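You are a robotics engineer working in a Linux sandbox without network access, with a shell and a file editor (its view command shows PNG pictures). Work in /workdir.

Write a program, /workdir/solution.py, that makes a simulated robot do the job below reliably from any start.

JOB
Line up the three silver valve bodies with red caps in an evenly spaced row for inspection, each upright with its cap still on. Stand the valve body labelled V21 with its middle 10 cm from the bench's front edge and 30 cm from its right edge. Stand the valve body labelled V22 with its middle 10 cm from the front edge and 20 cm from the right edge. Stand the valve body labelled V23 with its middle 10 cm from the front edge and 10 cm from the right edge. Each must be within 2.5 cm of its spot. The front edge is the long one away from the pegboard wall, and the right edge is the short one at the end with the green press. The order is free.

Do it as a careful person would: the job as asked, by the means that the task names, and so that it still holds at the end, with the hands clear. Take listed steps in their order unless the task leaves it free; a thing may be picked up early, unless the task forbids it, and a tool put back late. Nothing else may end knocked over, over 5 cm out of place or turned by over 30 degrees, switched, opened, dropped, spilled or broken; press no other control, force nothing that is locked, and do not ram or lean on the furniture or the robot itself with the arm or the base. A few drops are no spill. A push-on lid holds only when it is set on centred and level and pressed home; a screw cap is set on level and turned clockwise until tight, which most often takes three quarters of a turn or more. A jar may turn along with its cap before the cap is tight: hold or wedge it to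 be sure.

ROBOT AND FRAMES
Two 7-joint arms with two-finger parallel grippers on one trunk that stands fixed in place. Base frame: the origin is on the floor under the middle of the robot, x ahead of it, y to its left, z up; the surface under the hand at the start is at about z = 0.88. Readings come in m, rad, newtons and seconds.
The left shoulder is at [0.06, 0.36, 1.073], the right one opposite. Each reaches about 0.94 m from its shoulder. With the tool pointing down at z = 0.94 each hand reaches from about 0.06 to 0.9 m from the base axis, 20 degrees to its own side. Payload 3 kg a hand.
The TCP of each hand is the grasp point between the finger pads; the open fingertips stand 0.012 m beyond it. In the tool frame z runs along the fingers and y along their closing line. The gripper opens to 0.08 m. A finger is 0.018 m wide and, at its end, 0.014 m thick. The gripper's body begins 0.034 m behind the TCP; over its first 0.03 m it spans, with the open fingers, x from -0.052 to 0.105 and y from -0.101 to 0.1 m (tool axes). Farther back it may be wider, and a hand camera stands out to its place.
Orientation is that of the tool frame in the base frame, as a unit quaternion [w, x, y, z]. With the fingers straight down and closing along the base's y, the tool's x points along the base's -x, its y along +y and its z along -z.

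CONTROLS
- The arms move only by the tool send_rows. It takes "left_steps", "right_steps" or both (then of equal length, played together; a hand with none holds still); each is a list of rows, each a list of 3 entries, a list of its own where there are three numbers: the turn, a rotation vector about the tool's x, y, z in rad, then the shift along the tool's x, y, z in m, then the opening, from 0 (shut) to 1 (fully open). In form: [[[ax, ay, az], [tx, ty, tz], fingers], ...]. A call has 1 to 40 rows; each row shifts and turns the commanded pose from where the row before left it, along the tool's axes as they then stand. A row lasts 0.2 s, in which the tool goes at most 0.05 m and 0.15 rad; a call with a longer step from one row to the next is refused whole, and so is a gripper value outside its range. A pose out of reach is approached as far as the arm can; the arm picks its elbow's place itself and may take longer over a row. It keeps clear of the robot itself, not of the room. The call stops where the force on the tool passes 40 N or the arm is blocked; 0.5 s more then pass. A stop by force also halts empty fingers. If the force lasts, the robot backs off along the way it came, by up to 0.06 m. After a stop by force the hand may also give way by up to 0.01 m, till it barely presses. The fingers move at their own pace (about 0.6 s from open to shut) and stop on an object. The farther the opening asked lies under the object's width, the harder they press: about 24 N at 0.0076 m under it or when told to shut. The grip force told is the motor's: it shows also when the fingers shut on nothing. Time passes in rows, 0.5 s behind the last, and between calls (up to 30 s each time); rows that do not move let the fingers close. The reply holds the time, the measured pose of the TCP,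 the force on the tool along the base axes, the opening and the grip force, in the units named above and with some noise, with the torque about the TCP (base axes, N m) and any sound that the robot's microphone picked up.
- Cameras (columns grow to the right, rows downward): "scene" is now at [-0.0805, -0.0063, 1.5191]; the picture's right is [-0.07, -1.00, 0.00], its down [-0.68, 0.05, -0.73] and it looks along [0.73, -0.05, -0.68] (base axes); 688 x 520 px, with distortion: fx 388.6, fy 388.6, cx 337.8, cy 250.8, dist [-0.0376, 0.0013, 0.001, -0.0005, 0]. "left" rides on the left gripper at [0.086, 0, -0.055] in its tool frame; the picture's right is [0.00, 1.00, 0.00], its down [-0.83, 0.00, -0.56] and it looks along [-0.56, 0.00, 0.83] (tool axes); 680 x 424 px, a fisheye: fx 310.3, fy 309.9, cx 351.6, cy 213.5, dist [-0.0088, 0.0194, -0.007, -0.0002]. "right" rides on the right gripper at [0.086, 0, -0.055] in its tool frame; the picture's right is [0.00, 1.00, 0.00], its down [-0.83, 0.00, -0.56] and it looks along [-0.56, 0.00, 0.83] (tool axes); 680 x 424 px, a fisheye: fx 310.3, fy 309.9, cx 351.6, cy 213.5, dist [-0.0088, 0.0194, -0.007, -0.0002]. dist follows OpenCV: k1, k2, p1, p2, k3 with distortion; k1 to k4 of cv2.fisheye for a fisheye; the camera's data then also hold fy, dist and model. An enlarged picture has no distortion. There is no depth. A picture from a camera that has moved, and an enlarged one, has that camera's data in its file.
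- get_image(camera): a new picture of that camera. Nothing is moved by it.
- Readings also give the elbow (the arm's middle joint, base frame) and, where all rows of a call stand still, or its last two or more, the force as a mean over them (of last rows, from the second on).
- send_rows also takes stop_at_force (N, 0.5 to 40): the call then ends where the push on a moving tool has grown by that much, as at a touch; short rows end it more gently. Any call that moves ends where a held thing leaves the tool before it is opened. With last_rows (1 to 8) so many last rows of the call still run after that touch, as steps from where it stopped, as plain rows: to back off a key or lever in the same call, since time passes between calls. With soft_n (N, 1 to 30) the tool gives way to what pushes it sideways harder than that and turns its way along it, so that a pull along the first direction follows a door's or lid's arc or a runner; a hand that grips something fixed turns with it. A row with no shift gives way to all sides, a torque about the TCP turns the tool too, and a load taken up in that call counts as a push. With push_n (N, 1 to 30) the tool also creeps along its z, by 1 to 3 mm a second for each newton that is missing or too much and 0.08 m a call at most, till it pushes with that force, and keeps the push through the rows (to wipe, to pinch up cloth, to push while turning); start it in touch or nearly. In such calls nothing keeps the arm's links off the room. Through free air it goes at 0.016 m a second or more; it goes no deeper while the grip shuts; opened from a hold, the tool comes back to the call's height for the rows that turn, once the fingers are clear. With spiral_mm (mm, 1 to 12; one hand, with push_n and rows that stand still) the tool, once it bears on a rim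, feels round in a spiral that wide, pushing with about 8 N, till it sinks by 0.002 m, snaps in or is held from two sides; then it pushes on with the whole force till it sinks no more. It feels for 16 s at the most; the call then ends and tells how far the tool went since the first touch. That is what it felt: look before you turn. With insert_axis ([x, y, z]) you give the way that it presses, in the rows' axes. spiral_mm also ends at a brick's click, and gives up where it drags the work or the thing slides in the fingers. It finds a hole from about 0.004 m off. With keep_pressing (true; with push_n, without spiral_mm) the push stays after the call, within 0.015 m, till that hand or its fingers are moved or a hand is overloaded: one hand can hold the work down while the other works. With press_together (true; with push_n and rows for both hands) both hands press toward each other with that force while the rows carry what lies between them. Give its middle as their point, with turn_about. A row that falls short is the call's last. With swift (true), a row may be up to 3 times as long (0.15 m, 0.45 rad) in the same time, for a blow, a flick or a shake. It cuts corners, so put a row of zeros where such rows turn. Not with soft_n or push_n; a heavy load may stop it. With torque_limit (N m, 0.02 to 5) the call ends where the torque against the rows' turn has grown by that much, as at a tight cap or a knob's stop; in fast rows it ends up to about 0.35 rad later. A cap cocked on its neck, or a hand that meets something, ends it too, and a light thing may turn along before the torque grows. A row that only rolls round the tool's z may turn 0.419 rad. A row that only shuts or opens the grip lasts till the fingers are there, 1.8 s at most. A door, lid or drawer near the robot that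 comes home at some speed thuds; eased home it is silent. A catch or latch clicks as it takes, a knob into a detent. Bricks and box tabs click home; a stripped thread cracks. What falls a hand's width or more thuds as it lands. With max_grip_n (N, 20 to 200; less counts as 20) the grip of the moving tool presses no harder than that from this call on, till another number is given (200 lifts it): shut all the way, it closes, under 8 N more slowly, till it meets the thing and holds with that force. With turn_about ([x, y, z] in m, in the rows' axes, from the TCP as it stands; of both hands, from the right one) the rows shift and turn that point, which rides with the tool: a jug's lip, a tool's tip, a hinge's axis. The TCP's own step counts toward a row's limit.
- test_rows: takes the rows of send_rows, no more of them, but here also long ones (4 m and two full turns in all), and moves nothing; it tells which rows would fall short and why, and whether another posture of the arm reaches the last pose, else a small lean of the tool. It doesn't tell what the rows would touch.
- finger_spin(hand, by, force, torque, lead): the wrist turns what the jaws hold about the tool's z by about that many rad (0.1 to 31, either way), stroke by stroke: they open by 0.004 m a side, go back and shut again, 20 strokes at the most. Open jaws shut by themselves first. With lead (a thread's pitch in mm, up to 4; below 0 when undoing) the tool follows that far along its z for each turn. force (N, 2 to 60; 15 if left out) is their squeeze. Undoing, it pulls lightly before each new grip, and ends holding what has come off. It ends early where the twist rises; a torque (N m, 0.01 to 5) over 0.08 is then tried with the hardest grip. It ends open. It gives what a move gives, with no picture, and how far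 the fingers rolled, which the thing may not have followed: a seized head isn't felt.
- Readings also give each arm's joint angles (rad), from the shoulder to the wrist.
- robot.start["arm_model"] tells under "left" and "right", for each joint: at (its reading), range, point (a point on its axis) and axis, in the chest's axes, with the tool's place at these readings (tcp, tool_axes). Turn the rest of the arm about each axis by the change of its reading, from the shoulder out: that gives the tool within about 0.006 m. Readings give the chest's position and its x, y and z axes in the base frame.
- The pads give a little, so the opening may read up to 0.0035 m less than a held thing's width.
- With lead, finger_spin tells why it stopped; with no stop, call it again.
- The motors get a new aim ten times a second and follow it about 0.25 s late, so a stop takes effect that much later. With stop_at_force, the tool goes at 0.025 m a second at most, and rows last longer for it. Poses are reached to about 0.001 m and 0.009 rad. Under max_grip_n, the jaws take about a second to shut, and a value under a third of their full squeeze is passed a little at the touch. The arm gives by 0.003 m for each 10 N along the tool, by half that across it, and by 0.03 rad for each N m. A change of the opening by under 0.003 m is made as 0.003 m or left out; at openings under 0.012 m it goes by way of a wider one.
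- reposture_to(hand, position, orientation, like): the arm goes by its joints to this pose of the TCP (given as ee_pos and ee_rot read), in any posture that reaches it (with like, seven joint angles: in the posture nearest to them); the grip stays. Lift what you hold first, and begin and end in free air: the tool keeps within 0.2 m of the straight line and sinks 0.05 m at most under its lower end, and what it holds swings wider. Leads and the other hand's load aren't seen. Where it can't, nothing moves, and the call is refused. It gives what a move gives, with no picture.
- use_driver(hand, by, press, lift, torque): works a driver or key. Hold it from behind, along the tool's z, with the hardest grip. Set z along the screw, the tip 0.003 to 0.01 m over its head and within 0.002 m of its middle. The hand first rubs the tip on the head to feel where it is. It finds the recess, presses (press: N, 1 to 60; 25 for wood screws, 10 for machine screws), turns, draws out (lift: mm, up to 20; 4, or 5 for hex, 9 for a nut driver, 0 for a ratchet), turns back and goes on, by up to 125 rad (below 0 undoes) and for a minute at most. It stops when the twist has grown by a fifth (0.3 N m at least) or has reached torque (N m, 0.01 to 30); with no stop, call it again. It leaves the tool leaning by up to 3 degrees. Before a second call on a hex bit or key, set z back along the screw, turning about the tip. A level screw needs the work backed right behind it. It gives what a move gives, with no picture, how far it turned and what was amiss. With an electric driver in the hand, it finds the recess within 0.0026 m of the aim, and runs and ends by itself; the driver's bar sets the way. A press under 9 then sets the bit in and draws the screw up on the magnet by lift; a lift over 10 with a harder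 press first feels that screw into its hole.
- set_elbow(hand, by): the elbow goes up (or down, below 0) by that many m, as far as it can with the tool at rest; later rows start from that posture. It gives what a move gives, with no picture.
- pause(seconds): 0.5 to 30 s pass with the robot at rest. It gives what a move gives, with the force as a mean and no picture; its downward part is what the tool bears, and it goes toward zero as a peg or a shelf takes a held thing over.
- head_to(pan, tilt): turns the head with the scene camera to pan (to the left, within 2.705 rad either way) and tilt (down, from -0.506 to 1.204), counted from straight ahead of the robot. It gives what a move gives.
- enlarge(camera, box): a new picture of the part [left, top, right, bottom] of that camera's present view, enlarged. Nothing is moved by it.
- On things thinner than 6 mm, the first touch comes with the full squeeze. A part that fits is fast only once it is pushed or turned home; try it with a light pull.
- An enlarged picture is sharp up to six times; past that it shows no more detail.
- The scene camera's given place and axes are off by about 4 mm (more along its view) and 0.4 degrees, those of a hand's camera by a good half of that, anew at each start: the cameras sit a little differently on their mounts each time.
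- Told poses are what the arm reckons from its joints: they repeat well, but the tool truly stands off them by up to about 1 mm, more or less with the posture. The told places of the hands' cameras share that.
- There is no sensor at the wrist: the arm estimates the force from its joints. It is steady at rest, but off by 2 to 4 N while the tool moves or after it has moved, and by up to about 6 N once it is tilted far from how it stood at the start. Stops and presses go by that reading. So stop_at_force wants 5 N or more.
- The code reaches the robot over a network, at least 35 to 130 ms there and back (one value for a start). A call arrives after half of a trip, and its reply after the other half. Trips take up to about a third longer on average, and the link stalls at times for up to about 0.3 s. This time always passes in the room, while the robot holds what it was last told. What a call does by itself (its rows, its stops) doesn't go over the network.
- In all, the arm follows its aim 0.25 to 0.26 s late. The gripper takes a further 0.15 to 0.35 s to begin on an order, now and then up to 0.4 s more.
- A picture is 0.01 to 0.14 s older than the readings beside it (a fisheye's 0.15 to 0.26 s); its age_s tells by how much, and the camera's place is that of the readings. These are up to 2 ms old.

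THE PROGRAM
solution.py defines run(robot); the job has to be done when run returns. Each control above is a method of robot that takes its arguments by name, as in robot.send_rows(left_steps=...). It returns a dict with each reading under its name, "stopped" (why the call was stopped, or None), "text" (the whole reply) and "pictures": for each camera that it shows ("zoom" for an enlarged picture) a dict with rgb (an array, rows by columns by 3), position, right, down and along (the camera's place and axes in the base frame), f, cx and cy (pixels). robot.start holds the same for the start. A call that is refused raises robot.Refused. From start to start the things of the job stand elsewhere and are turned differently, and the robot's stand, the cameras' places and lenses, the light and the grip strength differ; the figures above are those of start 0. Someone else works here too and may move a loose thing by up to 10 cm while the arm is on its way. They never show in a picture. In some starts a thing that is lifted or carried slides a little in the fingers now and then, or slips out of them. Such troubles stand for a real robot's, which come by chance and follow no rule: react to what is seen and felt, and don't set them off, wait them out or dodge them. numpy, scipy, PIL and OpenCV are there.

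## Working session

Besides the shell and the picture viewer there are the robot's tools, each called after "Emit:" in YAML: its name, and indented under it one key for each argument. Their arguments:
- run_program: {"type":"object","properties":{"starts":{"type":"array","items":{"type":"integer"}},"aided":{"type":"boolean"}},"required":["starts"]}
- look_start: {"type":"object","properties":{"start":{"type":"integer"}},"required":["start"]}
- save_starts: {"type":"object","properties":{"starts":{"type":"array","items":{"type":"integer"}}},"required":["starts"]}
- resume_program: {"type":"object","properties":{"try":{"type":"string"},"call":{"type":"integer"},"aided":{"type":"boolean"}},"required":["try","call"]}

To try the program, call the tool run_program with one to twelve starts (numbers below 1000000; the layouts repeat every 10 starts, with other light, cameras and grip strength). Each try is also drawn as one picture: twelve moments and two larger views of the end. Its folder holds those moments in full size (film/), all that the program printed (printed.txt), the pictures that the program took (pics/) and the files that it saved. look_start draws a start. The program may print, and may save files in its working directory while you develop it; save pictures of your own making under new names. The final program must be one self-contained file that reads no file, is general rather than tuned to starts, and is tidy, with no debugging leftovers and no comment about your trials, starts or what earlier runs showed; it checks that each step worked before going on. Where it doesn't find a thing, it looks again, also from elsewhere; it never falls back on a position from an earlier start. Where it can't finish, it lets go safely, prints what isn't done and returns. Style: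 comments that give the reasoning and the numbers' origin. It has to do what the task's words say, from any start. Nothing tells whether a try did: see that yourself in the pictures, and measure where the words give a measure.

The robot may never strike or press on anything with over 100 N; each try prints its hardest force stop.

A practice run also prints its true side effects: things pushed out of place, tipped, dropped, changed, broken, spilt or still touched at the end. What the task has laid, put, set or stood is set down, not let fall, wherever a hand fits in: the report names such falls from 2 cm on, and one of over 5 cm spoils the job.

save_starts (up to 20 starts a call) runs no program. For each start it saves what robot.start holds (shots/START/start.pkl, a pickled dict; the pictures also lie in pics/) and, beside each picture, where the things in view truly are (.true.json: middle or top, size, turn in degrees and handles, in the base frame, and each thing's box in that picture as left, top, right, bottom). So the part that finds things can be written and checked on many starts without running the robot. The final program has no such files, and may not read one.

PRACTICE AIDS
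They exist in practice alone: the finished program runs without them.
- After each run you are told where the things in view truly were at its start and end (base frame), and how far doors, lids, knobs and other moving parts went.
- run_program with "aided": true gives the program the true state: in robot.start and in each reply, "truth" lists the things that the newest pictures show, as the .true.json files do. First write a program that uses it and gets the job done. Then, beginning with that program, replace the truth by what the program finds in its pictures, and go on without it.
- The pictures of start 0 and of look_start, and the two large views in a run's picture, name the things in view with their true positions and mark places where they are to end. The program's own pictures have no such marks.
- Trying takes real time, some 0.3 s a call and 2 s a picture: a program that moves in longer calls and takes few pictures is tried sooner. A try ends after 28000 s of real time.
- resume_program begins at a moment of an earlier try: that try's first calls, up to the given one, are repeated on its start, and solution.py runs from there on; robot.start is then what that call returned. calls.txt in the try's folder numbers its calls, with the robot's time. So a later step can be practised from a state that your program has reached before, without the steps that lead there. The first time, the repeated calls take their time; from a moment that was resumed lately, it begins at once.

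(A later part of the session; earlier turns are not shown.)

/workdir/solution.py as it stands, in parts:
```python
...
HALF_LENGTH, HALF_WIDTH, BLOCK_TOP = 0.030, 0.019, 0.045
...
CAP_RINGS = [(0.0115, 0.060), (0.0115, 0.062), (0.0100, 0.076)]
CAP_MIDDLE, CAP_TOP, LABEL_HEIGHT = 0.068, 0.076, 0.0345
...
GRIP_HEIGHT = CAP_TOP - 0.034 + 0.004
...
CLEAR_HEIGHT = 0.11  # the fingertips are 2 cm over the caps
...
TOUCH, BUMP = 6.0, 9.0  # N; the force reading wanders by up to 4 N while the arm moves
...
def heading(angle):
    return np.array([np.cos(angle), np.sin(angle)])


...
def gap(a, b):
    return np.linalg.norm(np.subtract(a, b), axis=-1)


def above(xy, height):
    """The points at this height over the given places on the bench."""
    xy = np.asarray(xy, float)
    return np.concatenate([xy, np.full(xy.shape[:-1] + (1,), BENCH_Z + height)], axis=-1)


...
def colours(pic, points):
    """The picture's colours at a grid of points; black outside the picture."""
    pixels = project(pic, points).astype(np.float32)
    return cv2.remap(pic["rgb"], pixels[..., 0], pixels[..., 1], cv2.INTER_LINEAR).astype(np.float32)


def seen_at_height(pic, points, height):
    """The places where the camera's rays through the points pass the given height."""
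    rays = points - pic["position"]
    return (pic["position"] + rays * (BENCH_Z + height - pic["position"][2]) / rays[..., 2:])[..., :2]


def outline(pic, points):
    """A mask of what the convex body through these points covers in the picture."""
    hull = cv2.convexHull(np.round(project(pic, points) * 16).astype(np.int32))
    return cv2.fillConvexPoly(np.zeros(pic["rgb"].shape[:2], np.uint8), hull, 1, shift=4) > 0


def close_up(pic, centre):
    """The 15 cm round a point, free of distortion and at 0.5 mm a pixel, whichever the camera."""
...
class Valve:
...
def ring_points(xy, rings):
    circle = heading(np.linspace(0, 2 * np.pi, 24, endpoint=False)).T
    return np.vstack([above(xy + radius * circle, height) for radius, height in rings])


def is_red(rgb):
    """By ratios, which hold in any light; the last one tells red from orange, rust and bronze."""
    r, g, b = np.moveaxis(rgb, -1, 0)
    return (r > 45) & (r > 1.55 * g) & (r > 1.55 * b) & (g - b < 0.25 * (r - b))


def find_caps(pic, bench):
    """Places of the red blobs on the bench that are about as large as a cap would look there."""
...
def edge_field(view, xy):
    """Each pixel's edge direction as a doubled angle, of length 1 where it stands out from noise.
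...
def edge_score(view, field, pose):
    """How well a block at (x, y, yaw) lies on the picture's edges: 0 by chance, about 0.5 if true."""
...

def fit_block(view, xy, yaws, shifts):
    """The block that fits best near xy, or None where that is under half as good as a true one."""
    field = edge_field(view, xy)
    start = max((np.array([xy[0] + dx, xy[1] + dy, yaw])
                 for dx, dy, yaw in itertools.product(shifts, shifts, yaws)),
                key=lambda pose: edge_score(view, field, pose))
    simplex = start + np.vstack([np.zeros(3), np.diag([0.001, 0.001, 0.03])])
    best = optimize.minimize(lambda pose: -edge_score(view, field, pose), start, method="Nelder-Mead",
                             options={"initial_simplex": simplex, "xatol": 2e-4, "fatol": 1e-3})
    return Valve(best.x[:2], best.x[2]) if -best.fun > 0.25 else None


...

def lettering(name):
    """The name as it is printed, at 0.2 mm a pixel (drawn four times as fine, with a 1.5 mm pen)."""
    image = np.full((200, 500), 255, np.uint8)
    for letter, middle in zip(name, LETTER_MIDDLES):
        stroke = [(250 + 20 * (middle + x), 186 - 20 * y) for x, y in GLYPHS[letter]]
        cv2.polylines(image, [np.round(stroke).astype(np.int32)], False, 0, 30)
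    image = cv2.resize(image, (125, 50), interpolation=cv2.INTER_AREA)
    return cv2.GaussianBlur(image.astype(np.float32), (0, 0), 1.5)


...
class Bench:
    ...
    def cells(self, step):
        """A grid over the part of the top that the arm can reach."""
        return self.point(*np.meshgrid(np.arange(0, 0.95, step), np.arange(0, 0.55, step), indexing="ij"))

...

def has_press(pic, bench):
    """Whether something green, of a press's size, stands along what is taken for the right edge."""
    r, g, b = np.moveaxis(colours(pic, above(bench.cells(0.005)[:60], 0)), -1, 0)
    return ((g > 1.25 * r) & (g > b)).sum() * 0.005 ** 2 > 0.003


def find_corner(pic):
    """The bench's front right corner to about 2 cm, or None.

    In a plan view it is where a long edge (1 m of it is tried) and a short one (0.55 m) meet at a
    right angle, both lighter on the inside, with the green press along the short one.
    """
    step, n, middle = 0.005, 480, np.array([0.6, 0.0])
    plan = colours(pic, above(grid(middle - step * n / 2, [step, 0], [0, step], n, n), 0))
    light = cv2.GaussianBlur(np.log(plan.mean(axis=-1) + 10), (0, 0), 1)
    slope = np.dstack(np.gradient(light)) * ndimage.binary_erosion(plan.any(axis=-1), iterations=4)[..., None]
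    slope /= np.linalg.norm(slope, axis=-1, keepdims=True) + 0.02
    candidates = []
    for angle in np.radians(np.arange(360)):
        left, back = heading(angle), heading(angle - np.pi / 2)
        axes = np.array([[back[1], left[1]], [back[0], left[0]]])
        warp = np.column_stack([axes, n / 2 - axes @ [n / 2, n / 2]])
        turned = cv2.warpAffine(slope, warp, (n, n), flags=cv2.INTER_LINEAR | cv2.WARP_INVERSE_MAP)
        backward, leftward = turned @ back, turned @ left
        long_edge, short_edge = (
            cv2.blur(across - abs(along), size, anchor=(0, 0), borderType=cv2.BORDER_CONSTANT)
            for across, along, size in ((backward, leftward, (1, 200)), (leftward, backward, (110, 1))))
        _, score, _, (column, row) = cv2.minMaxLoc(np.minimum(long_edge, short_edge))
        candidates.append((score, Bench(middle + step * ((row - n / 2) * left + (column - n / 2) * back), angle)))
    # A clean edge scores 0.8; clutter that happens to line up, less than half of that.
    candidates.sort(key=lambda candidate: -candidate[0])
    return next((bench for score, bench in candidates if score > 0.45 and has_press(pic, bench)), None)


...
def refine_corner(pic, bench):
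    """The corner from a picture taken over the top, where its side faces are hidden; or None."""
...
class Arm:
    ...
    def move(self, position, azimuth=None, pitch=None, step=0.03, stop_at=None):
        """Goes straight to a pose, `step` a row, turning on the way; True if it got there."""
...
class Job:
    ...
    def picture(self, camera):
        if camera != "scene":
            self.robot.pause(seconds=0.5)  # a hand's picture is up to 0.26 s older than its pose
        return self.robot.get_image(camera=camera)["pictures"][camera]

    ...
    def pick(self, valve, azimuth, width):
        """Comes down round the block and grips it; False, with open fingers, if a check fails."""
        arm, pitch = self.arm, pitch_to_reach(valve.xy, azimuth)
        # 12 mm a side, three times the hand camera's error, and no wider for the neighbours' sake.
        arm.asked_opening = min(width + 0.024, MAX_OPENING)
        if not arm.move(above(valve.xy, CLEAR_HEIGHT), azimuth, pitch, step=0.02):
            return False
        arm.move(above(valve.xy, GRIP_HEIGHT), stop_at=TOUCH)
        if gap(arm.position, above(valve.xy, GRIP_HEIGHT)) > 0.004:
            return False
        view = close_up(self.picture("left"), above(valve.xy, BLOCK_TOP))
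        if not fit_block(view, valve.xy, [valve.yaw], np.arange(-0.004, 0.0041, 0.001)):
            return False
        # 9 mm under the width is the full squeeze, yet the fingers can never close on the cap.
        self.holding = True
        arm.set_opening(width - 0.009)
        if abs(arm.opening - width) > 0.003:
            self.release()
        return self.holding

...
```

View /workdir/dev/a.png

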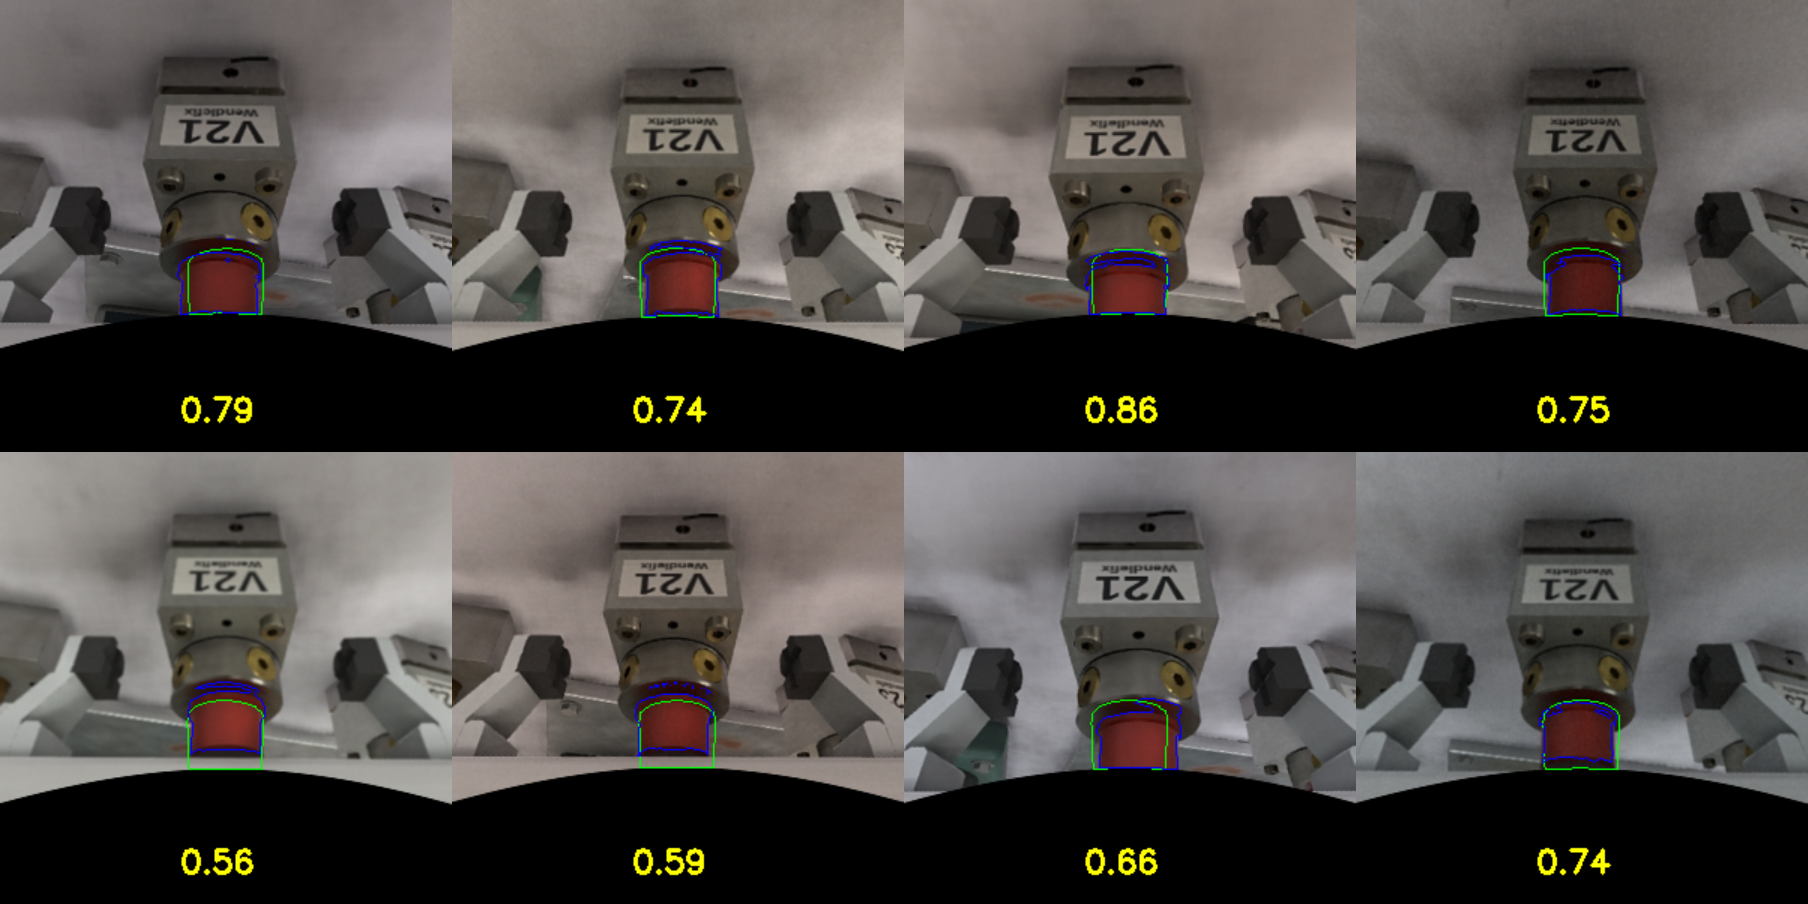

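```bash
cd /workdir && python3 - <<'EOF'
s=open('solution.py').read()
old=s[s.index('def fit_block(view'):s.index('def lettering(name)')]
new='''def fit_block(view, xy):
    """The block that fits best under a cap at xy; None if it is under half as good as a true one."""
    field = edge_field(view, xy)
    shifts, yaws = (-0.0012, 0, 0.0012), np.radians(np.arange(0, 180, 3))
    start = max((np.array([xy[0] + dx, xy[1] + dy, yaw])
                 for dx, dy, yaw in itertools.product(shifts, shifts, yaws)),
                key=lambda pose: edge_score(view, field, pose))
    simplex = start + np.vstack([np.zeros(3), np.diag([0.001, 0.001, 0.03])])
    best = optimize.minimize(lambda pose: -edge_score(view, field, pose), start, method="Nelder-Mead",
                             options={"initial_simplex": simplex, "xatol": 2e-4, "fatol": 1e-3})
    return Valve(best.x[:2], best.x[2]) if -best.fun > 0.25 else None


def cap_masks(view, xy):
    """What a cap at xy would cover in a close-up, and the red that lies within 6 mm of that."""
    cap = outline(view, ring_points(xy, CAP_RINGS)) & view["rgb"].any(axis=-1)
    blob = is_red(view["rgb"]) & ndimage.binary_dilation(cap, iterations=12)
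    if blob.any():
        redness = view["rgb"] @ [1, -0.5, -0.5]
        blob &= redness > 0.45 * np.median(redness[blob])  # not its dim mirror image in the boss
    return cap, blob


def overlap(a, b):
    return (a & b).sum() / max((a | b).sum(), 1)


def cap_is_at(pic, xy):
    """Whether a cap is within a centimetre or so: outlines 23 mm wide then overlap by 0.4."""
    return overlap(*cap_masks(close_up(pic, above(xy, BLOCK_TOP)), xy)) > 0.4


def fit_valve(pic, xy):
    """The upright valve, cap on, that a red blob near xy belongs to; None if it is something else."""
    view = close_up(pic, above(xy, BLOCK_TOP))
    for _ in range(4):  # slide the model's cap onto the blob
        cap, blob = cap_masks(view, xy)
        if overlap(cap, blob) < 0.1:
            return None
        row, column = np.subtract(ndimage.center_of_mass(blob), ndimage.center_of_mass(cap))
        middle = above(xy, CAP_MIDDLE)
        pixel = (middle - view["position"]) @ view["along"] / view["f"]
        xy = seen_at_height(view, middle + pixel * (column * view["right"] + row * view["down"]), CAP_MIDDLE)
    return fit_block(view, xy) if overlap(cap, blob) > 0.65 else None


'''
s=s.replace(old,new)
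old=s[s.index('def has_press'):s.index('def find_corner')]
new='''def has_press(pic, bench):
    """Whether something green, of a press's size, stands along what is taken for the right edge."""
    step = 0.005
    top = colours(pic, above(bench.cells(step), 0))
    # The bare top, which fills most of the first 25 cm from the front edge, gives the light's tint.
    white = np.median(top[:120, :50], axis=(0, 1)) + 1
    r, g, b = np.moveaxis(top[:60] / white, -1, 0)
    return ((g > 1.15 * r) & (g > b)).sum() * step ** 2 > 0.005  # the press hides 0.013 m2 of it


'''
s=s.replace(old,new)
old=s[s.index('        if not arm.move(above(valve.xy, CLEAR_HEIGHT), azimuth, pitch, step=0.02):'):s.index('        # 9 mm under the width')]
new='''        if not arm.move(above(valve.xy, CLEAR_HEIGHT), azimuth, pitch, step=0.02):
            return False
        if not cap_is_at(self.picture("left"), valve.xy):
            return False
        arm.move(above(valve.xy, GRIP_HEIGHT), stop_at=TOUCH)
        if gap(arm.position, above(valve.xy, GRIP_HEIGHT)) > 0.004:
            return False
        if not cap_is_at(self.picture("left"), valve.xy):
            return False
'''
s=s.replace(old,new)
open('solution.py','w').write(s)
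EOF
cat > dev/t_all.py <<'EOF'
import pickle,sys,glob,json,time,numpy as np
sys.path.insert(0,'.'); sys.path.insert(0,'dev'); from solution import *; import solution as S
def true_corner(T):
    b=[t for t in T if t['name']=='workbench top'][0]; a=np.radians(b['yaw']); u=heading(a); v=np.array([-u[1],u[0]]); return np.array(b['top'][:2])+u*1.05-v*0.33
for f in sorted(glob.glob('runs/004_start*/log.pkl')):
    L=pickle.load(open(f,'rb')); c=true_corner(L[0][2])
    b=find_corner(L[0][1])
    b2=refine_corner([l for l in L if l[0]=='row'][0][1],b)
    out={}
    for l in L:
        V=[t for t in l[2] if t['name']=='dispensing valve body']
        if l[0] in('scene','row','hover','sceneend'):
            caps=find_caps(l[1],b2); F=[fit_valve(l[1],xy) for xy in caps]
            e=[min(gap(t['centre'][:2],v.xy) for t in V) for v in F if v]
            out.setdefault(l[0],[]).append('%d/%d:%.0f'%(len(e),len(caps),1000*max(e or [0])))
        if l[0]=='down':
            t=min(V,key=lambda t:gap(t['centre'],l[3]['left_ee_pos'])); xy=np.array(t['centre'][:2])
            out.setdefault(l[0],[]).append('%.2f'%overlap(*cap_masks(close_up(l[1],above(xy,BLOCK_TOP)),xy)))
    print(f[9:15],((b2.corner-c)*1000).round(1),' '.join(k+' '+','.join(v) for k,v in out.items()))
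EOF
python3 dev/t_all.py
```

```text
start1 [-4.3 -0.2] scene 3/4:9 row 2/2:3,3/3:4 hover 3/4:3,2/2:3,1/2:3,1/2:2,3/4:3,2/3:4 down 0.79,0.77,0.76 sceneend 3/4:5
start2 [0.4 1.5] scene 3/4:5 row 2/2:1,3/3:2 hover 3/4:1,2/2:2,1/2:3,1/1:1,3/4:4,3/4:2 down 0.73,0.77,0.79 sceneend 3/4:5
start3 [-3.6 -4.2] scene 3/4:5 row 2/3:6,3/3:3 hover 3/3:3,2/2:4,1/3:2,1/1:1,3/5:9,2/3:17 down 0.86,0.75,0.72 sceneend 3/4:4
start4 [-0.   0.8] scene 3/4:5 row 3/3:1,3/3:1 hover 3/3:3,2/2:4,2/3:2,1/2:2,3/3:2,2/2:7 down 0.75,0.73,0.84 sceneend 3/4:5
start5 [-0.4  1.8] scene 3/4:9 row 2/2:9,2/2:7 hover 3/4:4,2/2:4,1/4:1,1/1:1,2/3:4,2/2:10 down 0.55,0.55,0.59 sceneend 3/4:8
start6 [2.8 0.1] scene 3/4:19 row 2/2:6,3/3:5 hover 3/3:6,2/2:6,1/3:2,1/1:1,3/4:8,3/3:11 down 0.59,0.58,0.59 sceneend 3/4:12
start7 [-2.9 -1.4] scene 3/4:3 row 2/2:5,3/3:4 hover 3/4:5,2/2:5,1/2:1,1/1:2,3/4:5,3/3:7 down 0.66,0.70,0.75 sceneend 3/4:3
start8 [-0.4 -0.3] scene 3/4:4 row 3/3:5,2/3:3 hover 3/3:4,2/2:4,2/3:3,2/2:2,3/3:4,2/2:3 down 0.74,0.84,0.79 sceneend 2/4:5
```

Emit:
run_program:
  starts: [100,101,102,103]

```text
start 100: the program ran to its end; ended at 316 s after 239 calls; force stops 0; side effects: none; picture: runs/006_start100/film.png
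truly, at the start (base frame, m): dispensing valve body middle [0.618, 0.011, 0.916], turned -115.0 degrees; workbench top top [1.188, 0.439, 0.88], turned -135.0 degrees; dispensing valve body middle [0.675, 0.181, 0.916], turned -165.0 degrees; dispensing valve body middle [0.717, 0.068, 0.916], turned -135.0 degrees; press ram middle [0.619, -0.272, 1.043], slid to 0.0 (shut 0.0, open 0.026); press lever middle [0.621, -0.352, 1.164], turned to -0.0 degrees (shut 0.0, open 105.0); dust cap middle [0.675, 0.18, 0.948], turned -165.0 degrees; bronze bush middle [0.537, -0.155, 0.912], slid to 0.0 (shut 0.0, open 0.01); bronze bush middle [0.601, -0.099, 0.912], slid to 0.0 (shut 0.0, open 0.01); stem guide block middle [0.537, -0.155, 0.895], turned -141.0 degrees; dust cap middle [0.619, 0.011, 0.948], turned -115.0 degrees; stem guide block middle [0.601, -0.099, 0.895], turned -127.0 degrees; vent button middle [0.754, -0.159, 0.932], slid to -0.0 (shut 0.0, open 0.003); dust cap middle [0.718, 0.067, 0.948], turned -135.0 degrees; test button middle [0.799, -0.113, 0.932], slid to -0.0 (shut 0.0, open 0.003); pressure regulator knob middle [0.881, -0.106, 1.094], turned to 0.0 degrees (shut 0.0, open 270.0)
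truly, at the end (base frame, m): dispensing valve body middle [0.491, 0.068, 0.916], turned -135.0 degrees; workbench top top [1.188, 0.439, 0.88], turned -135.0 degrees; dispensing valve body middle [0.426, -0.004, 0.916], turned -130.0 degrees; dispensing valve body middle [0.351, -0.074, 0.916], turned -135.0 degrees; dust cap middle [0.426, -0.004, 0.948], turned -130.0 degrees; dust cap middle [0.492, 0.068, 0.948], turned -135.0 degrees; dust cap middle [0.351, -0.074, 0.948], turned -135.0 degrees; bronze bush middle [0.537, -0.155, 0.912], slid to 0.0 (shut 0.0, open 0.01); bronze bush middle [0.601, -0.099, 0.912], slid to 0.0 (shut 0.0, open 0.01); stem guide block middle [0.537, -0.155, 0.895], turned -141.0 degrees; stem guide block middle [0.601, -0.099, 0.895], turned -127.0 degrees; press ram middle [0.619, -0.272, 1.043], slid to 0.0 (shut 0.0, open 0.026); press lever middle [0.621, -0.352, 1.164], turned to -0.0 degrees (shut 0.0, open 105.0); vent button middle [0.754, -0.159, 0.932], slid to -0.0 (shut 0.0, open 0.003); test button middle [0.799, -0.113, 0.932], slid to -0.0 (shut 0.0, open 0.003)
truly, parts that move: press ram slides from 0 (shut) to 26 (open) mm: 0 at the start, 0 to 0 on the way, 0 at the end; press lever turns from 0 (shut) to 105 (open) degrees: -0 at the start, -0 to -0 on the way, -0 at the end; bronze bush slides from 0 (shut) to 10 (open) mm: 0 at the start, 0 to 0 on the way, 0 at the end; vent button slides from 0 (shut) to 3 (open) mm: -0 at the start, -0 to -0 on the way, -0 at the end; test button slides from 0 (shut) to 3 (open) mm: -0 at the start, -0 to -0 on the way, -0 at the end; pressure regulator knob turns from 0 (shut) to 270 (open) degrees: 0 at the start, 0 to 0 on the way, 0 at the end; tester power switch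 turns from -25 (shut) to 25 (open) degrees: -25 at the start, -25 to -25 on the way, -25 at the end; top tool cabinet drawer slides from 0 (shut) to 475 (open) mm: 0 at the start, 0 to 0 on the way, 0 at the end
V21: the carry ended early (the grip changed)
V21: the carry ended early (the grip changed)
V22: the carry ended early (stopped in row 7 (left hand): the held thing left the tool; the commanded pose is now the measured one)
V22: the carry ended early (stopped in row 9 (left hand): the held thing left the tool; the commanded pose is now the measured one)
V22: the carry ended early (stopped in row 6 (left hand): the held thing left the tool; the commanded pose is now the measured one)
V22: the carry ended early (stopped in row 11 (left hand): the held thing left the tool; the commanded pose is now the measured one)
V21: in place, 29.9 cm from the right edge, 10.0 from the front
V22: in place, 20.2 cm from the right edge, 10.5 from the front
V23: in place, 9.8 cm from the right edge, 10.2 from the front

start 101: the program ran to its end; ended at 180 s after 112 calls; force stops 0; side effects: none; picture: runs/006_start101/film.png
truly, at the start (base frame, m): dispensing valve body middle [0.65, 0.0, 0.916], turned -115.0 degrees; workbench top top [1.223, 0.474, 0.88], turned -135.0 degrees; dispensing valve body middle [0.707, 0.171, 0.916], turned -165.0 degrees; dispensing valve body middle [0.749, 0.057, 0.916], turned -135.0 degrees; press ram middle [0.654, -0.237, 1.043], slid to 0.0 (shut 0.0, open 0.026); press lever middle [0.656, -0.317, 1.164], turned to -0.0 degrees (shut 0.0, open 105.0); bronze bush middle [0.569, -0.166, 0.912], slid to 0.0 (shut 0.0, open 0.01); bronze bush middle [0.633, -0.109, 0.912], slid to 0.0 (shut 0.0,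 open 0.01); stem guide block middle [0.569, -0.166, 0.895], turned -141.0 degrees; dust cap middle [0.651, 0.0, 0.948], turned -115.0 degrees; stem guide block middle [0.633, -0.109, 0.895], turned -127.0 degrees; vent button middle [0.79, -0.123, 0.932], slid to -0.0 (shut 0.0, open 0.003); dust cap middle [0.707, 0.17, 0.948], turned -165.0 degrees; dust cap middle [0.75, 0.057, 0.948], turned -135.0 degrees; test button middle [0.835, -0.078, 0.932], slid to -0.0 (shut 0.0, open 0.003); pressure regulator knob middle [0.916, -0.071, 1.094], turned to 0.0 degrees (shut 0.0, open 270.0)
truly, at the end (base frame, m): dispensing valve body middle [0.53, 0.109, 0.916], turned -135.0 degrees; workbench top top [1.223, 0.474, 0.88], turned -135.0 degrees; dispensing valve body middle [0.461, 0.037, 0.916], turned -134.0 degrees; dispensing valve body middle [0.39, -0.034, 0.916], turned -134.0 degrees; dust cap middle [0.462, 0.036, 0.948], turned -134.0 degrees; dust cap middle [0.391, -0.034, 0.948], turned -134.0 degrees; dust cap middle [0.531, 0.109, 0.948], turned -135.0 degrees; bronze bush middle [0.633, -0.109, 0.912], slid to 0.0 (shut 0.0, open 0.01); bronze bush middle [0.569, -0.166, 0.912], slid to 0.0 (shut 0.0, open 0.01); stem guide block middle [0.633, -0.109, 0.895], turned -127.0 degrees; stem guide block middle [0.569, -0.166, 0.895], turned -141.0 degrees; press ram middle [0.654, -0.237, 1.043], slid to 0.0 (shut 0.0, open 0.026); press lever middle [0.656, -0.317, 1.164], turned to -0.0 degrees (shut 0.0, open 105.0); test button middle [0.835, -0.078, 0.932], slid to -0.0 (shut 0.0, open 0.003); tester power switch middle [0.884, -0.018, 0.928], turned to -25.0 degrees (shut -25.0, open 25.0); pressure regulator knob middle [0.916, -0.071, 1.094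], turned to 0.0 degrees (shut 0.0, open 270.0)
truly, parts that move: press ram slides from 0 (shut) to 26 (open) mm: 0 at the start, 0 to 0 on the way, 0 at the end; press lever turns from 0 (shut) to 105 (open) degrees: -0 at the start, -0 to -0 on the way, -0 at the end; bronze bush slides from 0 (shut) to 10 (open) mm: 0 at the start, 0 to 0 on the way, 0 at the end; vent button slides from 0 (shut) to 3 (open) mm: -0 at the start, -0 to -0 on the way, -0 at the end; test button slides from 0 (shut) to 3 (open) mm: -0 at the start, -0 to -0 on the way, -0 at the end; pressure regulator knob turns from 0 (shut) to 270 (open) degrees: 0 at the start, 0 to 0 on the way, 0 at the end; tester power switch turns from -25 (shut) to 25 (open) degrees: -25 at the start, -25 to -25 on the way, -25 at the end; clamp pad slides from 0 (shut) to 3 (open) mm: -0 at the start, -0 to -0 on the way, -0 at the end
V21: in place, 30.0 cm from the right edge, 9.8 from the front
V22: in place, 20.1 cm from the right edge, 10.0 from the front
V23: in place, 10.1 cm from the right edge, 10.0 from the front

start 102: the program ran to its end; ended at 179 s after 110 calls; force stops 0; side effects: none; picture: runs/006_start102/film.png
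truly, at the start (base frame, m): dispensing valve body middle [0.628, -0.05, 0.916], turned -115.0 degrees; workbench top top [1.259, 0.438, 0.88], turned -135.0 degrees; dispensing valve body middle [0.685, 0.12, 0.916], turned -165.0 degrees; dispensing valve body middle [0.727, 0.007, 0.916], turned -135.0 degrees; bronze bush middle [0.547, -0.216, 0.912], slid to 0.0 (shut 0.0, open 0.01); bronze bush middle [0.611, -0.16, 0.912], slid to 0.0 (shut 0.0, open 0.01); dust cap middle [0.629, -0.05, 0.948], turned -115.0 degrees; press ram middle [0.689, -0.272, 1.043], slid to 0.0 (shut 0.0, open 0.026); stem guide block middle [0.547, -0.216, 0.895], turned -141.0 degrees; stem guide block middle [0.611, -0.16, 0.895], turned -127.0 degrees; dust cap middle [0.685, 0.12, 0.948], turned -165.0 degrees; press lever middle [0.692, -0.352, 1.164], turned to -0.0 degrees (shut 0.0, open 105.0); dust cap middle [0.728, 0.006, 0.948], turned -135.0 degrees; vent button middle [0.825, -0.159, 0.932], slid to -0.0 (shut 0.0, open 0.003); test button middle [0.87, -0.113, 0.932], slid to -0.0 (shut 0.0, open 0.003); hex key middle [0.902, 0.131, 0.881], turned -130.0 degrees
truly, at the end (base frame, m): dispensing valve body middle [0.565, 0.071, 0.916], turned -135.0 degrees; dispensing valve body middle [0.495, 0.0, 0.916], turned -135.0 degrees; dispensing valve body middle [0.423, -0.071, 0.916], turned -135.0 degrees; dust cap middle [0.496, 0.0, 0.948], turned -135.0 degrees; dust cap middle [0.565, 0.07, 0.948], turned -135.0 degrees; dust cap middle [0.423, -0.071, 0.948], turned -135.0 degrees; bronze bush middle [0.611, -0.16, 0.912], slid to 0.0 (shut 0.0, open 0.01); stem guide block middle [0.611, -0.16, 0.895], turned -127.0 degrees; bronze bush middle [0.547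, -0.216, 0.912], slid to 0.0 (shut 0.0, open 0.01); stem guide block middle [0.547, -0.216, 0.895], turned -141.0 degrees; press ram middle [0.689, -0.272, 1.043], slid to 0.0 (shut 0.0, open 0.026); press lever middle [0.692, -0.352, 1.164], turned to -0.0 degrees (shut 0.0, open 105.0); vent button middle [0.825, -0.159, 0.932], slid to -0.0 (shut 0.0, open 0.003); test button middle [0.87, -0.113, 0.932], slid to -0.0 (shut 0.0, open 0.003); tester power switch middle [0.919, -0.054, 0.928], turned to -25.0 degrees (shut -25.0, open 25.0); pressure regulator knob middle [0.952, -0.106, 1.094], turned to 0.0 degrees (shut 0.0, open 270.0)
truly, parts that move: bronze bush slides from 0 (shut) to 10 (open) mm: 0 at the start, 0 to 0 on the way, 0 at the end; press ram slides from 0 (shut) to 26 (open) mm: 0 at the start, 0 to 0 on the way, 0 at the end; press lever turns from 0 (shut) to 105 (open) degrees: -0 at the start, -0 to -0 on the way, -0 at the end; vent button slides from 0 (shut) to 3 (open) mm: -0 at the start, -0 to -0 on the way, -0 at the end; test button slides from 0 (shut) to 3 (open) mm: -0 at the start, -0 to -0 on the way, -0 at the end; pressure regulator knob turns from 0 (shut) to 270 (open) degrees: 0 at the start, 0 to 0 on the way, 0 at the end; tester power switch turns from -25 (shut) to 25 (open) degrees: -25 at the start, -25 to -25 on the way, -25 at the end; clamp pad slides from 0 (shut) to 3 (open) mm: -0 at the start, -0 to -0 on the way, -0 at the end
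V21: in place, 29.9 cm from the right edge, 9.9 from the front
V22: in place, 20.0 cm from the right edge, 10.0 from the front
V23: in place, 9.8 cm from the right edge, 9.9 from the front

start 103: the program ran to its end; ended at 181 s after 113 calls; force stops 0; side effects: none; picture: runs/006_start103/film.png
truly, at the start (base frame, m): dispensing valve body middle [0.617, 0.009, 0.916], turned -115.0 degrees; workbench top top [1.153, 0.403, 0.88], turned -135.0 degrees; dispensing valve body middle [0.674, 0.18, 0.916], turned -165.0 degrees; dispensing valve body middle [0.716, 0.066, 0.916], turned -135.0 degrees; press ram middle [0.583, -0.308, 1.043], slid to 0.0 (shut 0.0, open 0.026); bronze bush middle [0.536, -0.157, 0.912], slid to 0.0 (shut 0.0, open 0.01); stem guide block middle [0.536, -0.157, 0.895], turned -141.0 degrees; press lever middle [0.585, -0.388, 1.164], turned to -0.0 degrees (shut 0.0, open 105.0); bronze bush middle [0.6, -0.1, 0.912], slid to 0.0 (shut 0.0, open 0.01); stem guide block middle [0.6, -0.1, 0.895], turned -127.0 degrees; dust cap middle [0.674, 0.179, 0.948], turned -165.0 degrees; vent button middle [0.719, -0.194, 0.932], slid to -0.0 (shut 0.0, open 0.003); dust cap middle [0.617, 0.009, 0.948], turned -115.0 degrees; test button middle [0.764, -0.149, 0.932], slid to -0.0 (shut 0.0, open 0.003); dust cap middle [0.716, 0.066, 0.948], turned -135.0 degrees; pressure regulator knob middle [0.846, -0.141, 1.094], turned to 0.0 degrees (shut 0.0, open 270.0)
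truly, at the end (base frame, m): dispensing valve body middle [0.459, 0.037, 0.916], turned -135.0 degrees; dispensing valve body middle [0.389, -0.033, 0.916], turned -135.0 degrees; dispensing valve body middle [0.317, -0.104, 0.916], turned -135.0 degrees; dust cap middle [0.39, -0.034, 0.948], turned -135.0 degrees; dust cap middle [0.46, 0.037, 0.948], turned -135.0 degrees; dust cap middle [0.317, -0.104, 0.948], turned -135.0 degrees; bronze bush middle [0.536, -0.157, 0.912], slid to 0.0 (shut 0.0, open 0.01); stem guide block middle [0.536, -0.157, 0.895], turned -141.0 degrees; bronze bush middle [0.6, -0.1, 0.912], slid to 0.0 (shut 0.0, open 0.01); stem guide block middle [0.6, -0.1, 0.895], turned -127.0 degrees; press ram middle [0.583, -0.308, 1.043], slid to 0.0 (shut 0.0, open 0.026); vent button middle [0.719, -0.194, 0.932], slid to -0.0 (shut 0.0, open 0.003); press lever middle [0.585, -0.388, 1.164], turned to -0.0 degrees (shut 0.0, open 105.0); test button middle [0.764, -0.149, 0.932], slid to -0.0 (shut 0.0, open 0.003); tester power switch middle [0.813, -0.089, 0.928], turned to -25.0 degrees (shut -25.0, open 25.0); pressure regulator knob middle [0.846, -0.141, 1.094], turned to 0.0 degrees (shut 0.0, open 270.0)
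truly, parts that move: press ram slides from 0 (shut) to 26 (open) mm: 0 at the start, 0 to 0 on the way, 0 at the end; bronze bush slides from 0 (shut) to 10 (open) mm: 0 at the start, 0 to 0 on the way, 0 at the end; press lever turns from 0 (shut) to 105 (open) degrees: -0 at the start, -0 to -0 on the way, -0 at the end; vent button slides from 0 (shut) to 3 (open) mm: -0 at the start, -0 to -0 on the way, -0 at the end; test button slides from 0 (shut) to 3 (open) mm: -0 at the start, -0 to -0 on the way, -0 at the end; pressure regulator knob turns from 0 (shut) to 270 (open) degrees: 0 at the start, 0 to 0 on the way, 0 at the end; tester power switch turns from -25 (shut) to 25 (open) degrees: -25 at the start, -25 to -25 on the way, -25 at the end; air valve lever turns from 0 (shut) to 90 (open) degrees: 0 at the start, 0 to 0 on the way, 0 at the end
V21: in place, 29.9 cm from the right edge, 9.8 from the front
V22: in place, 20.0 cm from the right edge, 9.9 from the front
V23: in place, 10.0 cm from the right edge, 9.8 from the front
```

```bash
cd /workdir && ls runs/006_start100 runs/006_start100/pics | head -40; cut -c1-260 runs/006_start100/calls.txt | sed -n 1,130p
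```

```text
runs/006_start100:
calls.txt
film
film.png
pics
printed.txt
solution.py

runs/006_start100/pics:
000_left.json
000_left.png
000_right.json
000_right.png
000_scene.json
000_scene.png
013_scene.json
013_scene.png
017_left.json
017_left.png
019_scene.json
019_scene.png
020_zoom.json
020_zoom.png
021_zoom.json
021_zoom.png
022_zoom.json
022_zoom.png
023_zoom.json
023_zoom.png
027_left.json
027_left.png
028_zoom.json
028_zoom.png
031_left.json
031_left.png
035_left.json
035_left.png
044_left.json
044_left.png
045_zoom.json
1 3.6 s send_rows
2 9.6 s send_rows
3 11.8 s send_rows
4 15.4 s send_rows
5 20.6 s send_rows
6 22.4 s send_rows
7 25.2 s send_rows
8 26.3 s head_to
9 26.4 s get_image
10 31.0 s send_rows
11 32.1 s pause
12 32.2 s get_image
13 36.3 s send_rows
14 36.4 s get_image
15 36.5 s enlarge
16 36.9 s enlarge
17 37.0 s enlarge
18 37.4 s enlarge
19 41.4 s send_rows
20 42.5 s pause
21 42.6 s get_image
22 43.1 s enlarge
23 44.6 s send_rows
24 45.7 s pause
25 45.8 s get_image
26 49.0 s send_rows
27 50.1 s pause
28 50.2 s get_image
29 51.4 s send_rows
30 53.8 s send_rows
31 55.0 s send_rows
32 56.2 s send_rows
33 57.6 s send_rows
34 58.6 s send_rows
35 59.7 s pause
36 59.8 s get_image
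37 60.2 s enlarge
38 64.4 s send_rows
39 64.5 s get_image
40 64.6 s enlarge
41 65.0 s enlarge
42 65.1 s enlarge
43 65.5 s enlarge
44 69.5 s send_rows
45 70.6 s pause
46 70.7 s get_image
47 71.2 s enlarge
48 72.8 s send_rows
49 73.8 s pause
50 73.9 s get_image
51 77.2 s send_rows
52 78.2 s pause
53 78.3 s get_image
54 79.5 s send_rows
55 82.0 s send_rows
56 83.5 s send_rows
57 84.7 s send_rows
58 85.9 s send_rows
59 86.9 s send_rows
60 87.9 s pause
61 88.0 s get_image
62 88.5 s enlarge
63 92.6 s send_rows
64 92.7 s get_image
65 92.9 s enlarge
66 93.3 s enlarge
67 93.4 s enlarge
68 93.8 s enlarge
69 98.6 s send_rows
70 99.7 s pause
71 99.8 s get_image
72 100.3 s enlarge
73 102.6 s send_rows
74 103.7 s pause
75 103.8 s get_image
76 107.0 s send_rows
77 108.1 s pause
78 108.2 s get_image
79 109.4 s send_rows
80 111.2 s send_rows
81 112.8 s send_rows
82 114.0 s send_rows
83 115.8 s send_rows
84 119.2 s send_rows
85 121.4 s send_rows
86 122.5 s send_rows
87 124.0 s send_rows
88 125.0 s send_rows
89 126.0 s pause
90 126.1 s get_image
91 126.5 s enlarge
92 130.5 s send_rows
93 130.6 s get_image
94 130.7 s enlarge
95 131.2 s enlarge
96 131.3 s enlarge
97 131.7 s enlarge
98 135.9 s send_rows
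99 137.0 s pause
100 137.1 s get_image
101 137.3 s enlarge
102 138.9 s send_rows
103 140.0 s pause
104 140.0 s get_image
105 143.2 s send_rows
106 144.3 s pause
107 144.4 s get_image
108 145.6 s send_rows
109 148.4 s send_rows
110 151.6 s send_rows
111 153.3 s send_rows
112 154.9 s send_rows
113 157.9 s send_rows
114 159.8 s send_rows
115 162.9 s send_rows
116 166.6 s send_rows
117 169.1 s send_rows
118 171.9 s send_rows
119 174.2 s send_rows
120 175.3 s send_rows
121 176.7 s send_rows
122 177.7 s send_rows
123 178.8 s pause
124 178.9 s get_image
125 179.3 s enlarge
126 183.7 s send_rows
127 183.7 s get_image
128 183.8 s enlarge
129 184.3 s enlarge
130 184.7 s enlarge
```

View /workdir/runs/006_start100/film.png

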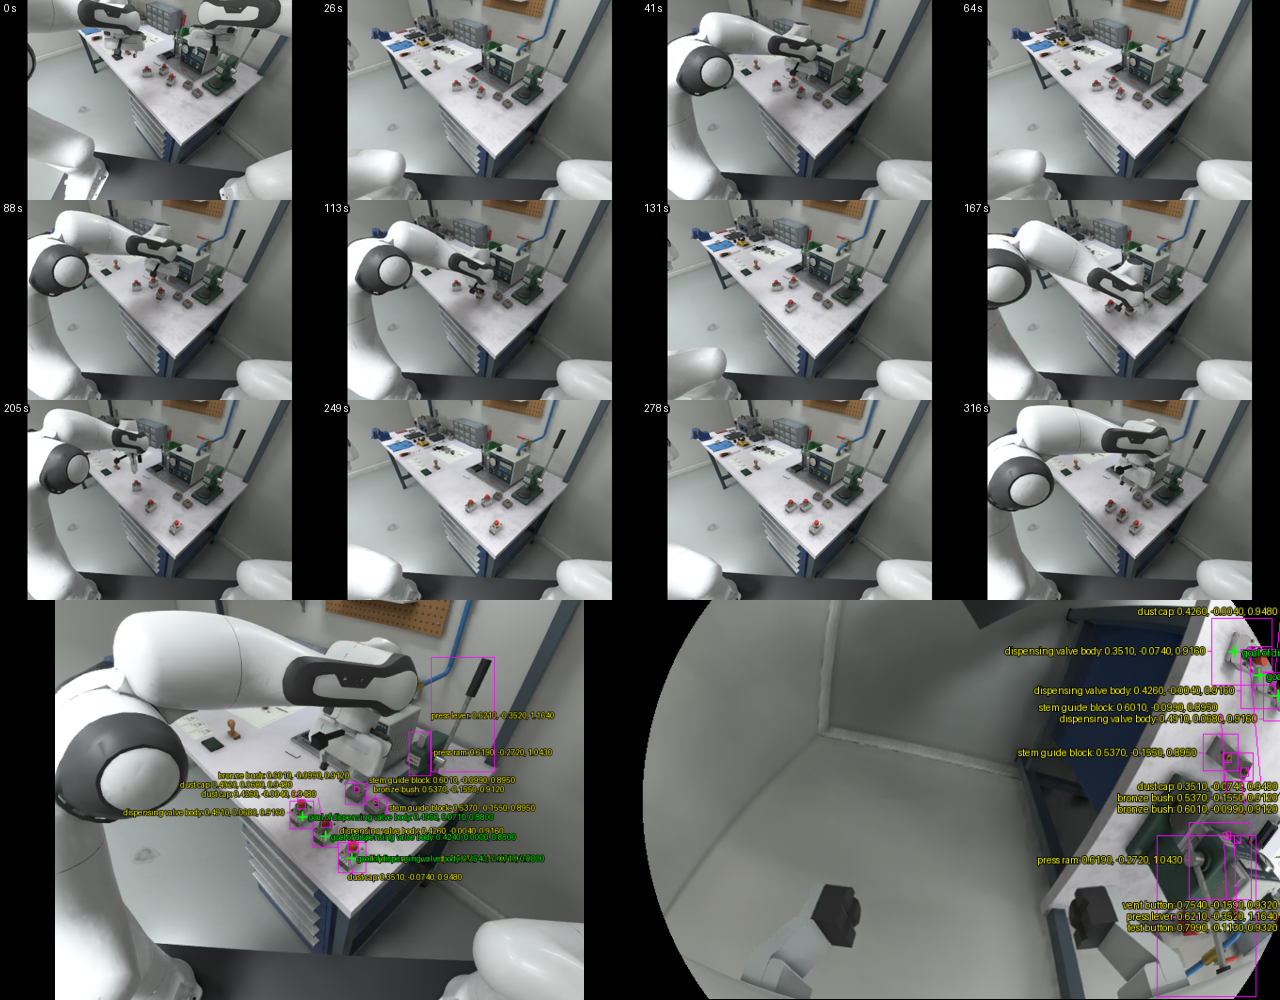

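```bash
cd /workdir && cp solution.py dev/main.py && cat > dev/dbg.py <<'EOF'


# ---- development wrapper ----
_run = run
class _Log:
    def __init__(self, robot):
        self._r = robot; self.start = robot.start; self.Refused = robot.Refused; self.f = open("log.txt", "w"); self.n = 0
    def __getattr__(self, name):
        fn = getattr(self._r, name)
        def call(**kw):
            r = fn(**kw); self.n += 1
            if name in ("send_rows", "pause"):
                rows = kw.get("left_steps") or []
                self.f.write("%d t=%.1f %s n=%d ask=%.4f pos=%s open=%.4f grip=%.1f F=%s T=%s %s %s\n" % (self.n, r["time"], name, len(rows), rows[-1][2] * 0.08 if rows else -1,
                    np.round(r["left_ee_pos"], 4), r["left_opening"], r["left_finger_force"], np.round(r["left_wrist_force"], 1), np.round(r["left_wrist_torque"], 2), r["stopped"] or "", r.get("sound") or ""))
                if rows and rows[-1][2] < 0.45 and PICS:
                    p = self._r.get_image(camera="left"); self.n += 1
                    V = [t for t in p.get("truth", []) if t["name"] == "dispensing valve body"]
                    if V:
                        t = min(V, key=lambda t: gap(t["centre"], r["left_ee_pos"]))
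                        self.f.write("      valve - tcp %s yaw %s %s\n" % (np.round(np.subtract(t["centre"], r["left_ee_pos"]) * 1000, 1), t["yaw"], {k: v for k, v in t.items() if k not in ("name", "centre", "yaw", "box", "size")}))
                self.f.flush()
            return r
        return call
PICS = True
def run(robot):
    _run(_Log(robot))
EOF
cat dev/main.py dev/dbg.py > solution.py
```

```text
(no output)
```

Emit:
run_program:
  starts: [100]
  aided: true

```text
start 100: the program ran to its end; ended at 209 s after 165 calls; force stops 0; side effects: none; picture: runs/007_start100/film.png
truly, at the start (base frame, m): dispensing valve body middle [0.618, 0.011, 0.916], turned -115.0 degrees; workbench top top [1.188, 0.439, 0.88], turned -135.0 degrees; dispensing valve body middle [0.675, 0.181, 0.916], turned -165.0 degrees; dispensing valve body middle [0.717, 0.068, 0.916], turned -135.0 degrees; press ram middle [0.619, -0.272, 1.043], slid to 0.0 (shut 0.0, open 0.026); press lever middle [0.621, -0.352, 1.164], turned to -0.0 degrees (shut 0.0, open 105.0); dust cap middle [0.675, 0.18, 0.948], turned -165.0 degrees; bronze bush middle [0.537, -0.155, 0.912], slid to 0.0 (shut 0.0, open 0.01); bronze bush middle [0.601, -0.099, 0.912], slid to 0.0 (shut 0.0, open 0.01); stem guide block middle [0.537, -0.155, 0.895], turned -141.0 degrees; dust cap middle [0.619, 0.011, 0.948], turned -115.0 degrees; stem guide block middle [0.601, -0.099, 0.895], turned -127.0 degrees; vent button middle [0.754, -0.159, 0.932], slid to -0.0 (shut 0.0, open 0.003); dust cap middle [0.718, 0.067, 0.948], turned -135.0 degrees; test button middle [0.799, -0.113, 0.932], slid to -0.0 (shut 0.0, open 0.003); pressure regulator knob middle [0.881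, -0.106, 1.094], turned to 0.0 degrees (shut 0.0, open 270.0)
truly, at the end (base frame, m): dispensing valve body middle [0.491, 0.069, 0.916], turned -135.0 degrees; dispensing valve body middle [0.421, -0.002, 0.916], turned -135.0 degrees; dispensing valve body middle [0.35, -0.073, 0.916], turned -135.0 degrees; dust cap middle [0.422, -0.003, 0.948], turned -135.0 degrees; dust cap middle [0.35, -0.073, 0.948], turned -135.0 degrees; dust cap middle [0.492, 0.068, 0.948], turned -135.0 degrees; bronze bush middle [0.537, -0.155, 0.912], slid to 0.0 (shut 0.0, open 0.01); bronze bush middle [0.601, -0.099, 0.912], slid to 0.0 (shut 0.0, open 0.01); stem guide block middle [0.537, -0.155, 0.895], turned -141.0 degrees; stem guide block middle [0.601, -0.099, 0.895], turned -127.0 degrees; press ram middle [0.619, -0.272, 1.043], slid to 0.0 (shut 0.0, open 0.026); press lever middle [0.621, -0.352, 1.164], turned to -0.0 degrees (shut 0.0, open 105.0); vent button middle [0.754, -0.159, 0.932], slid to -0.0 (shut 0.0, open 0.003); test button middle [0.799, -0.113, 0.932], slid to -0.0 (shut 0.0, open 0.003)
truly, parts that move: press ram slides from 0 (shut) to 26 (open) mm: 0 at the start, 0 to 0 on the way, 0 at the end; press lever turns from 0 (shut) to 105 (open) degrees: -0 at the start, -0 to -0 on the way, -0 at the end; bronze bush slides from 0 (shut) to 10 (open) mm: 0 at the start, 0 to 0 on the way, 0 at the end; vent button slides from 0 (shut) to 3 (open) mm: -0 at the start, -0 to -0 on the way, -0 at the end; test button slides from 0 (shut) to 3 (open) mm: -0 at the start, -0 to -0 on the way, -0 at the end; pressure regulator knob turns from 0 (shut) to 270 (open) degrees: 0 at the start, 0 to 0 on the way, 0 at the end; tester power switch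 turns from -25 (shut) to 25 (open) degrees: -25 at the start, -25 to -25 on the way, -25 at the end; top tool cabinet drawer slides from 0 (shut) to 475 (open) mm: 0 at the start, 0 to 0 on the way, 0 at the end
V22: the carry ended early (stopped in row 6 (left hand): the held thing left the tool; the commanded pose is now the measured one)
V21: in place, 30.0 cm from the right edge, 10.1 from the front
V22: in place, 19.9 cm from the right edge, 10.2 from the front
V23: in place, 9.9 cm from the right edge, 10.0 from the front
```

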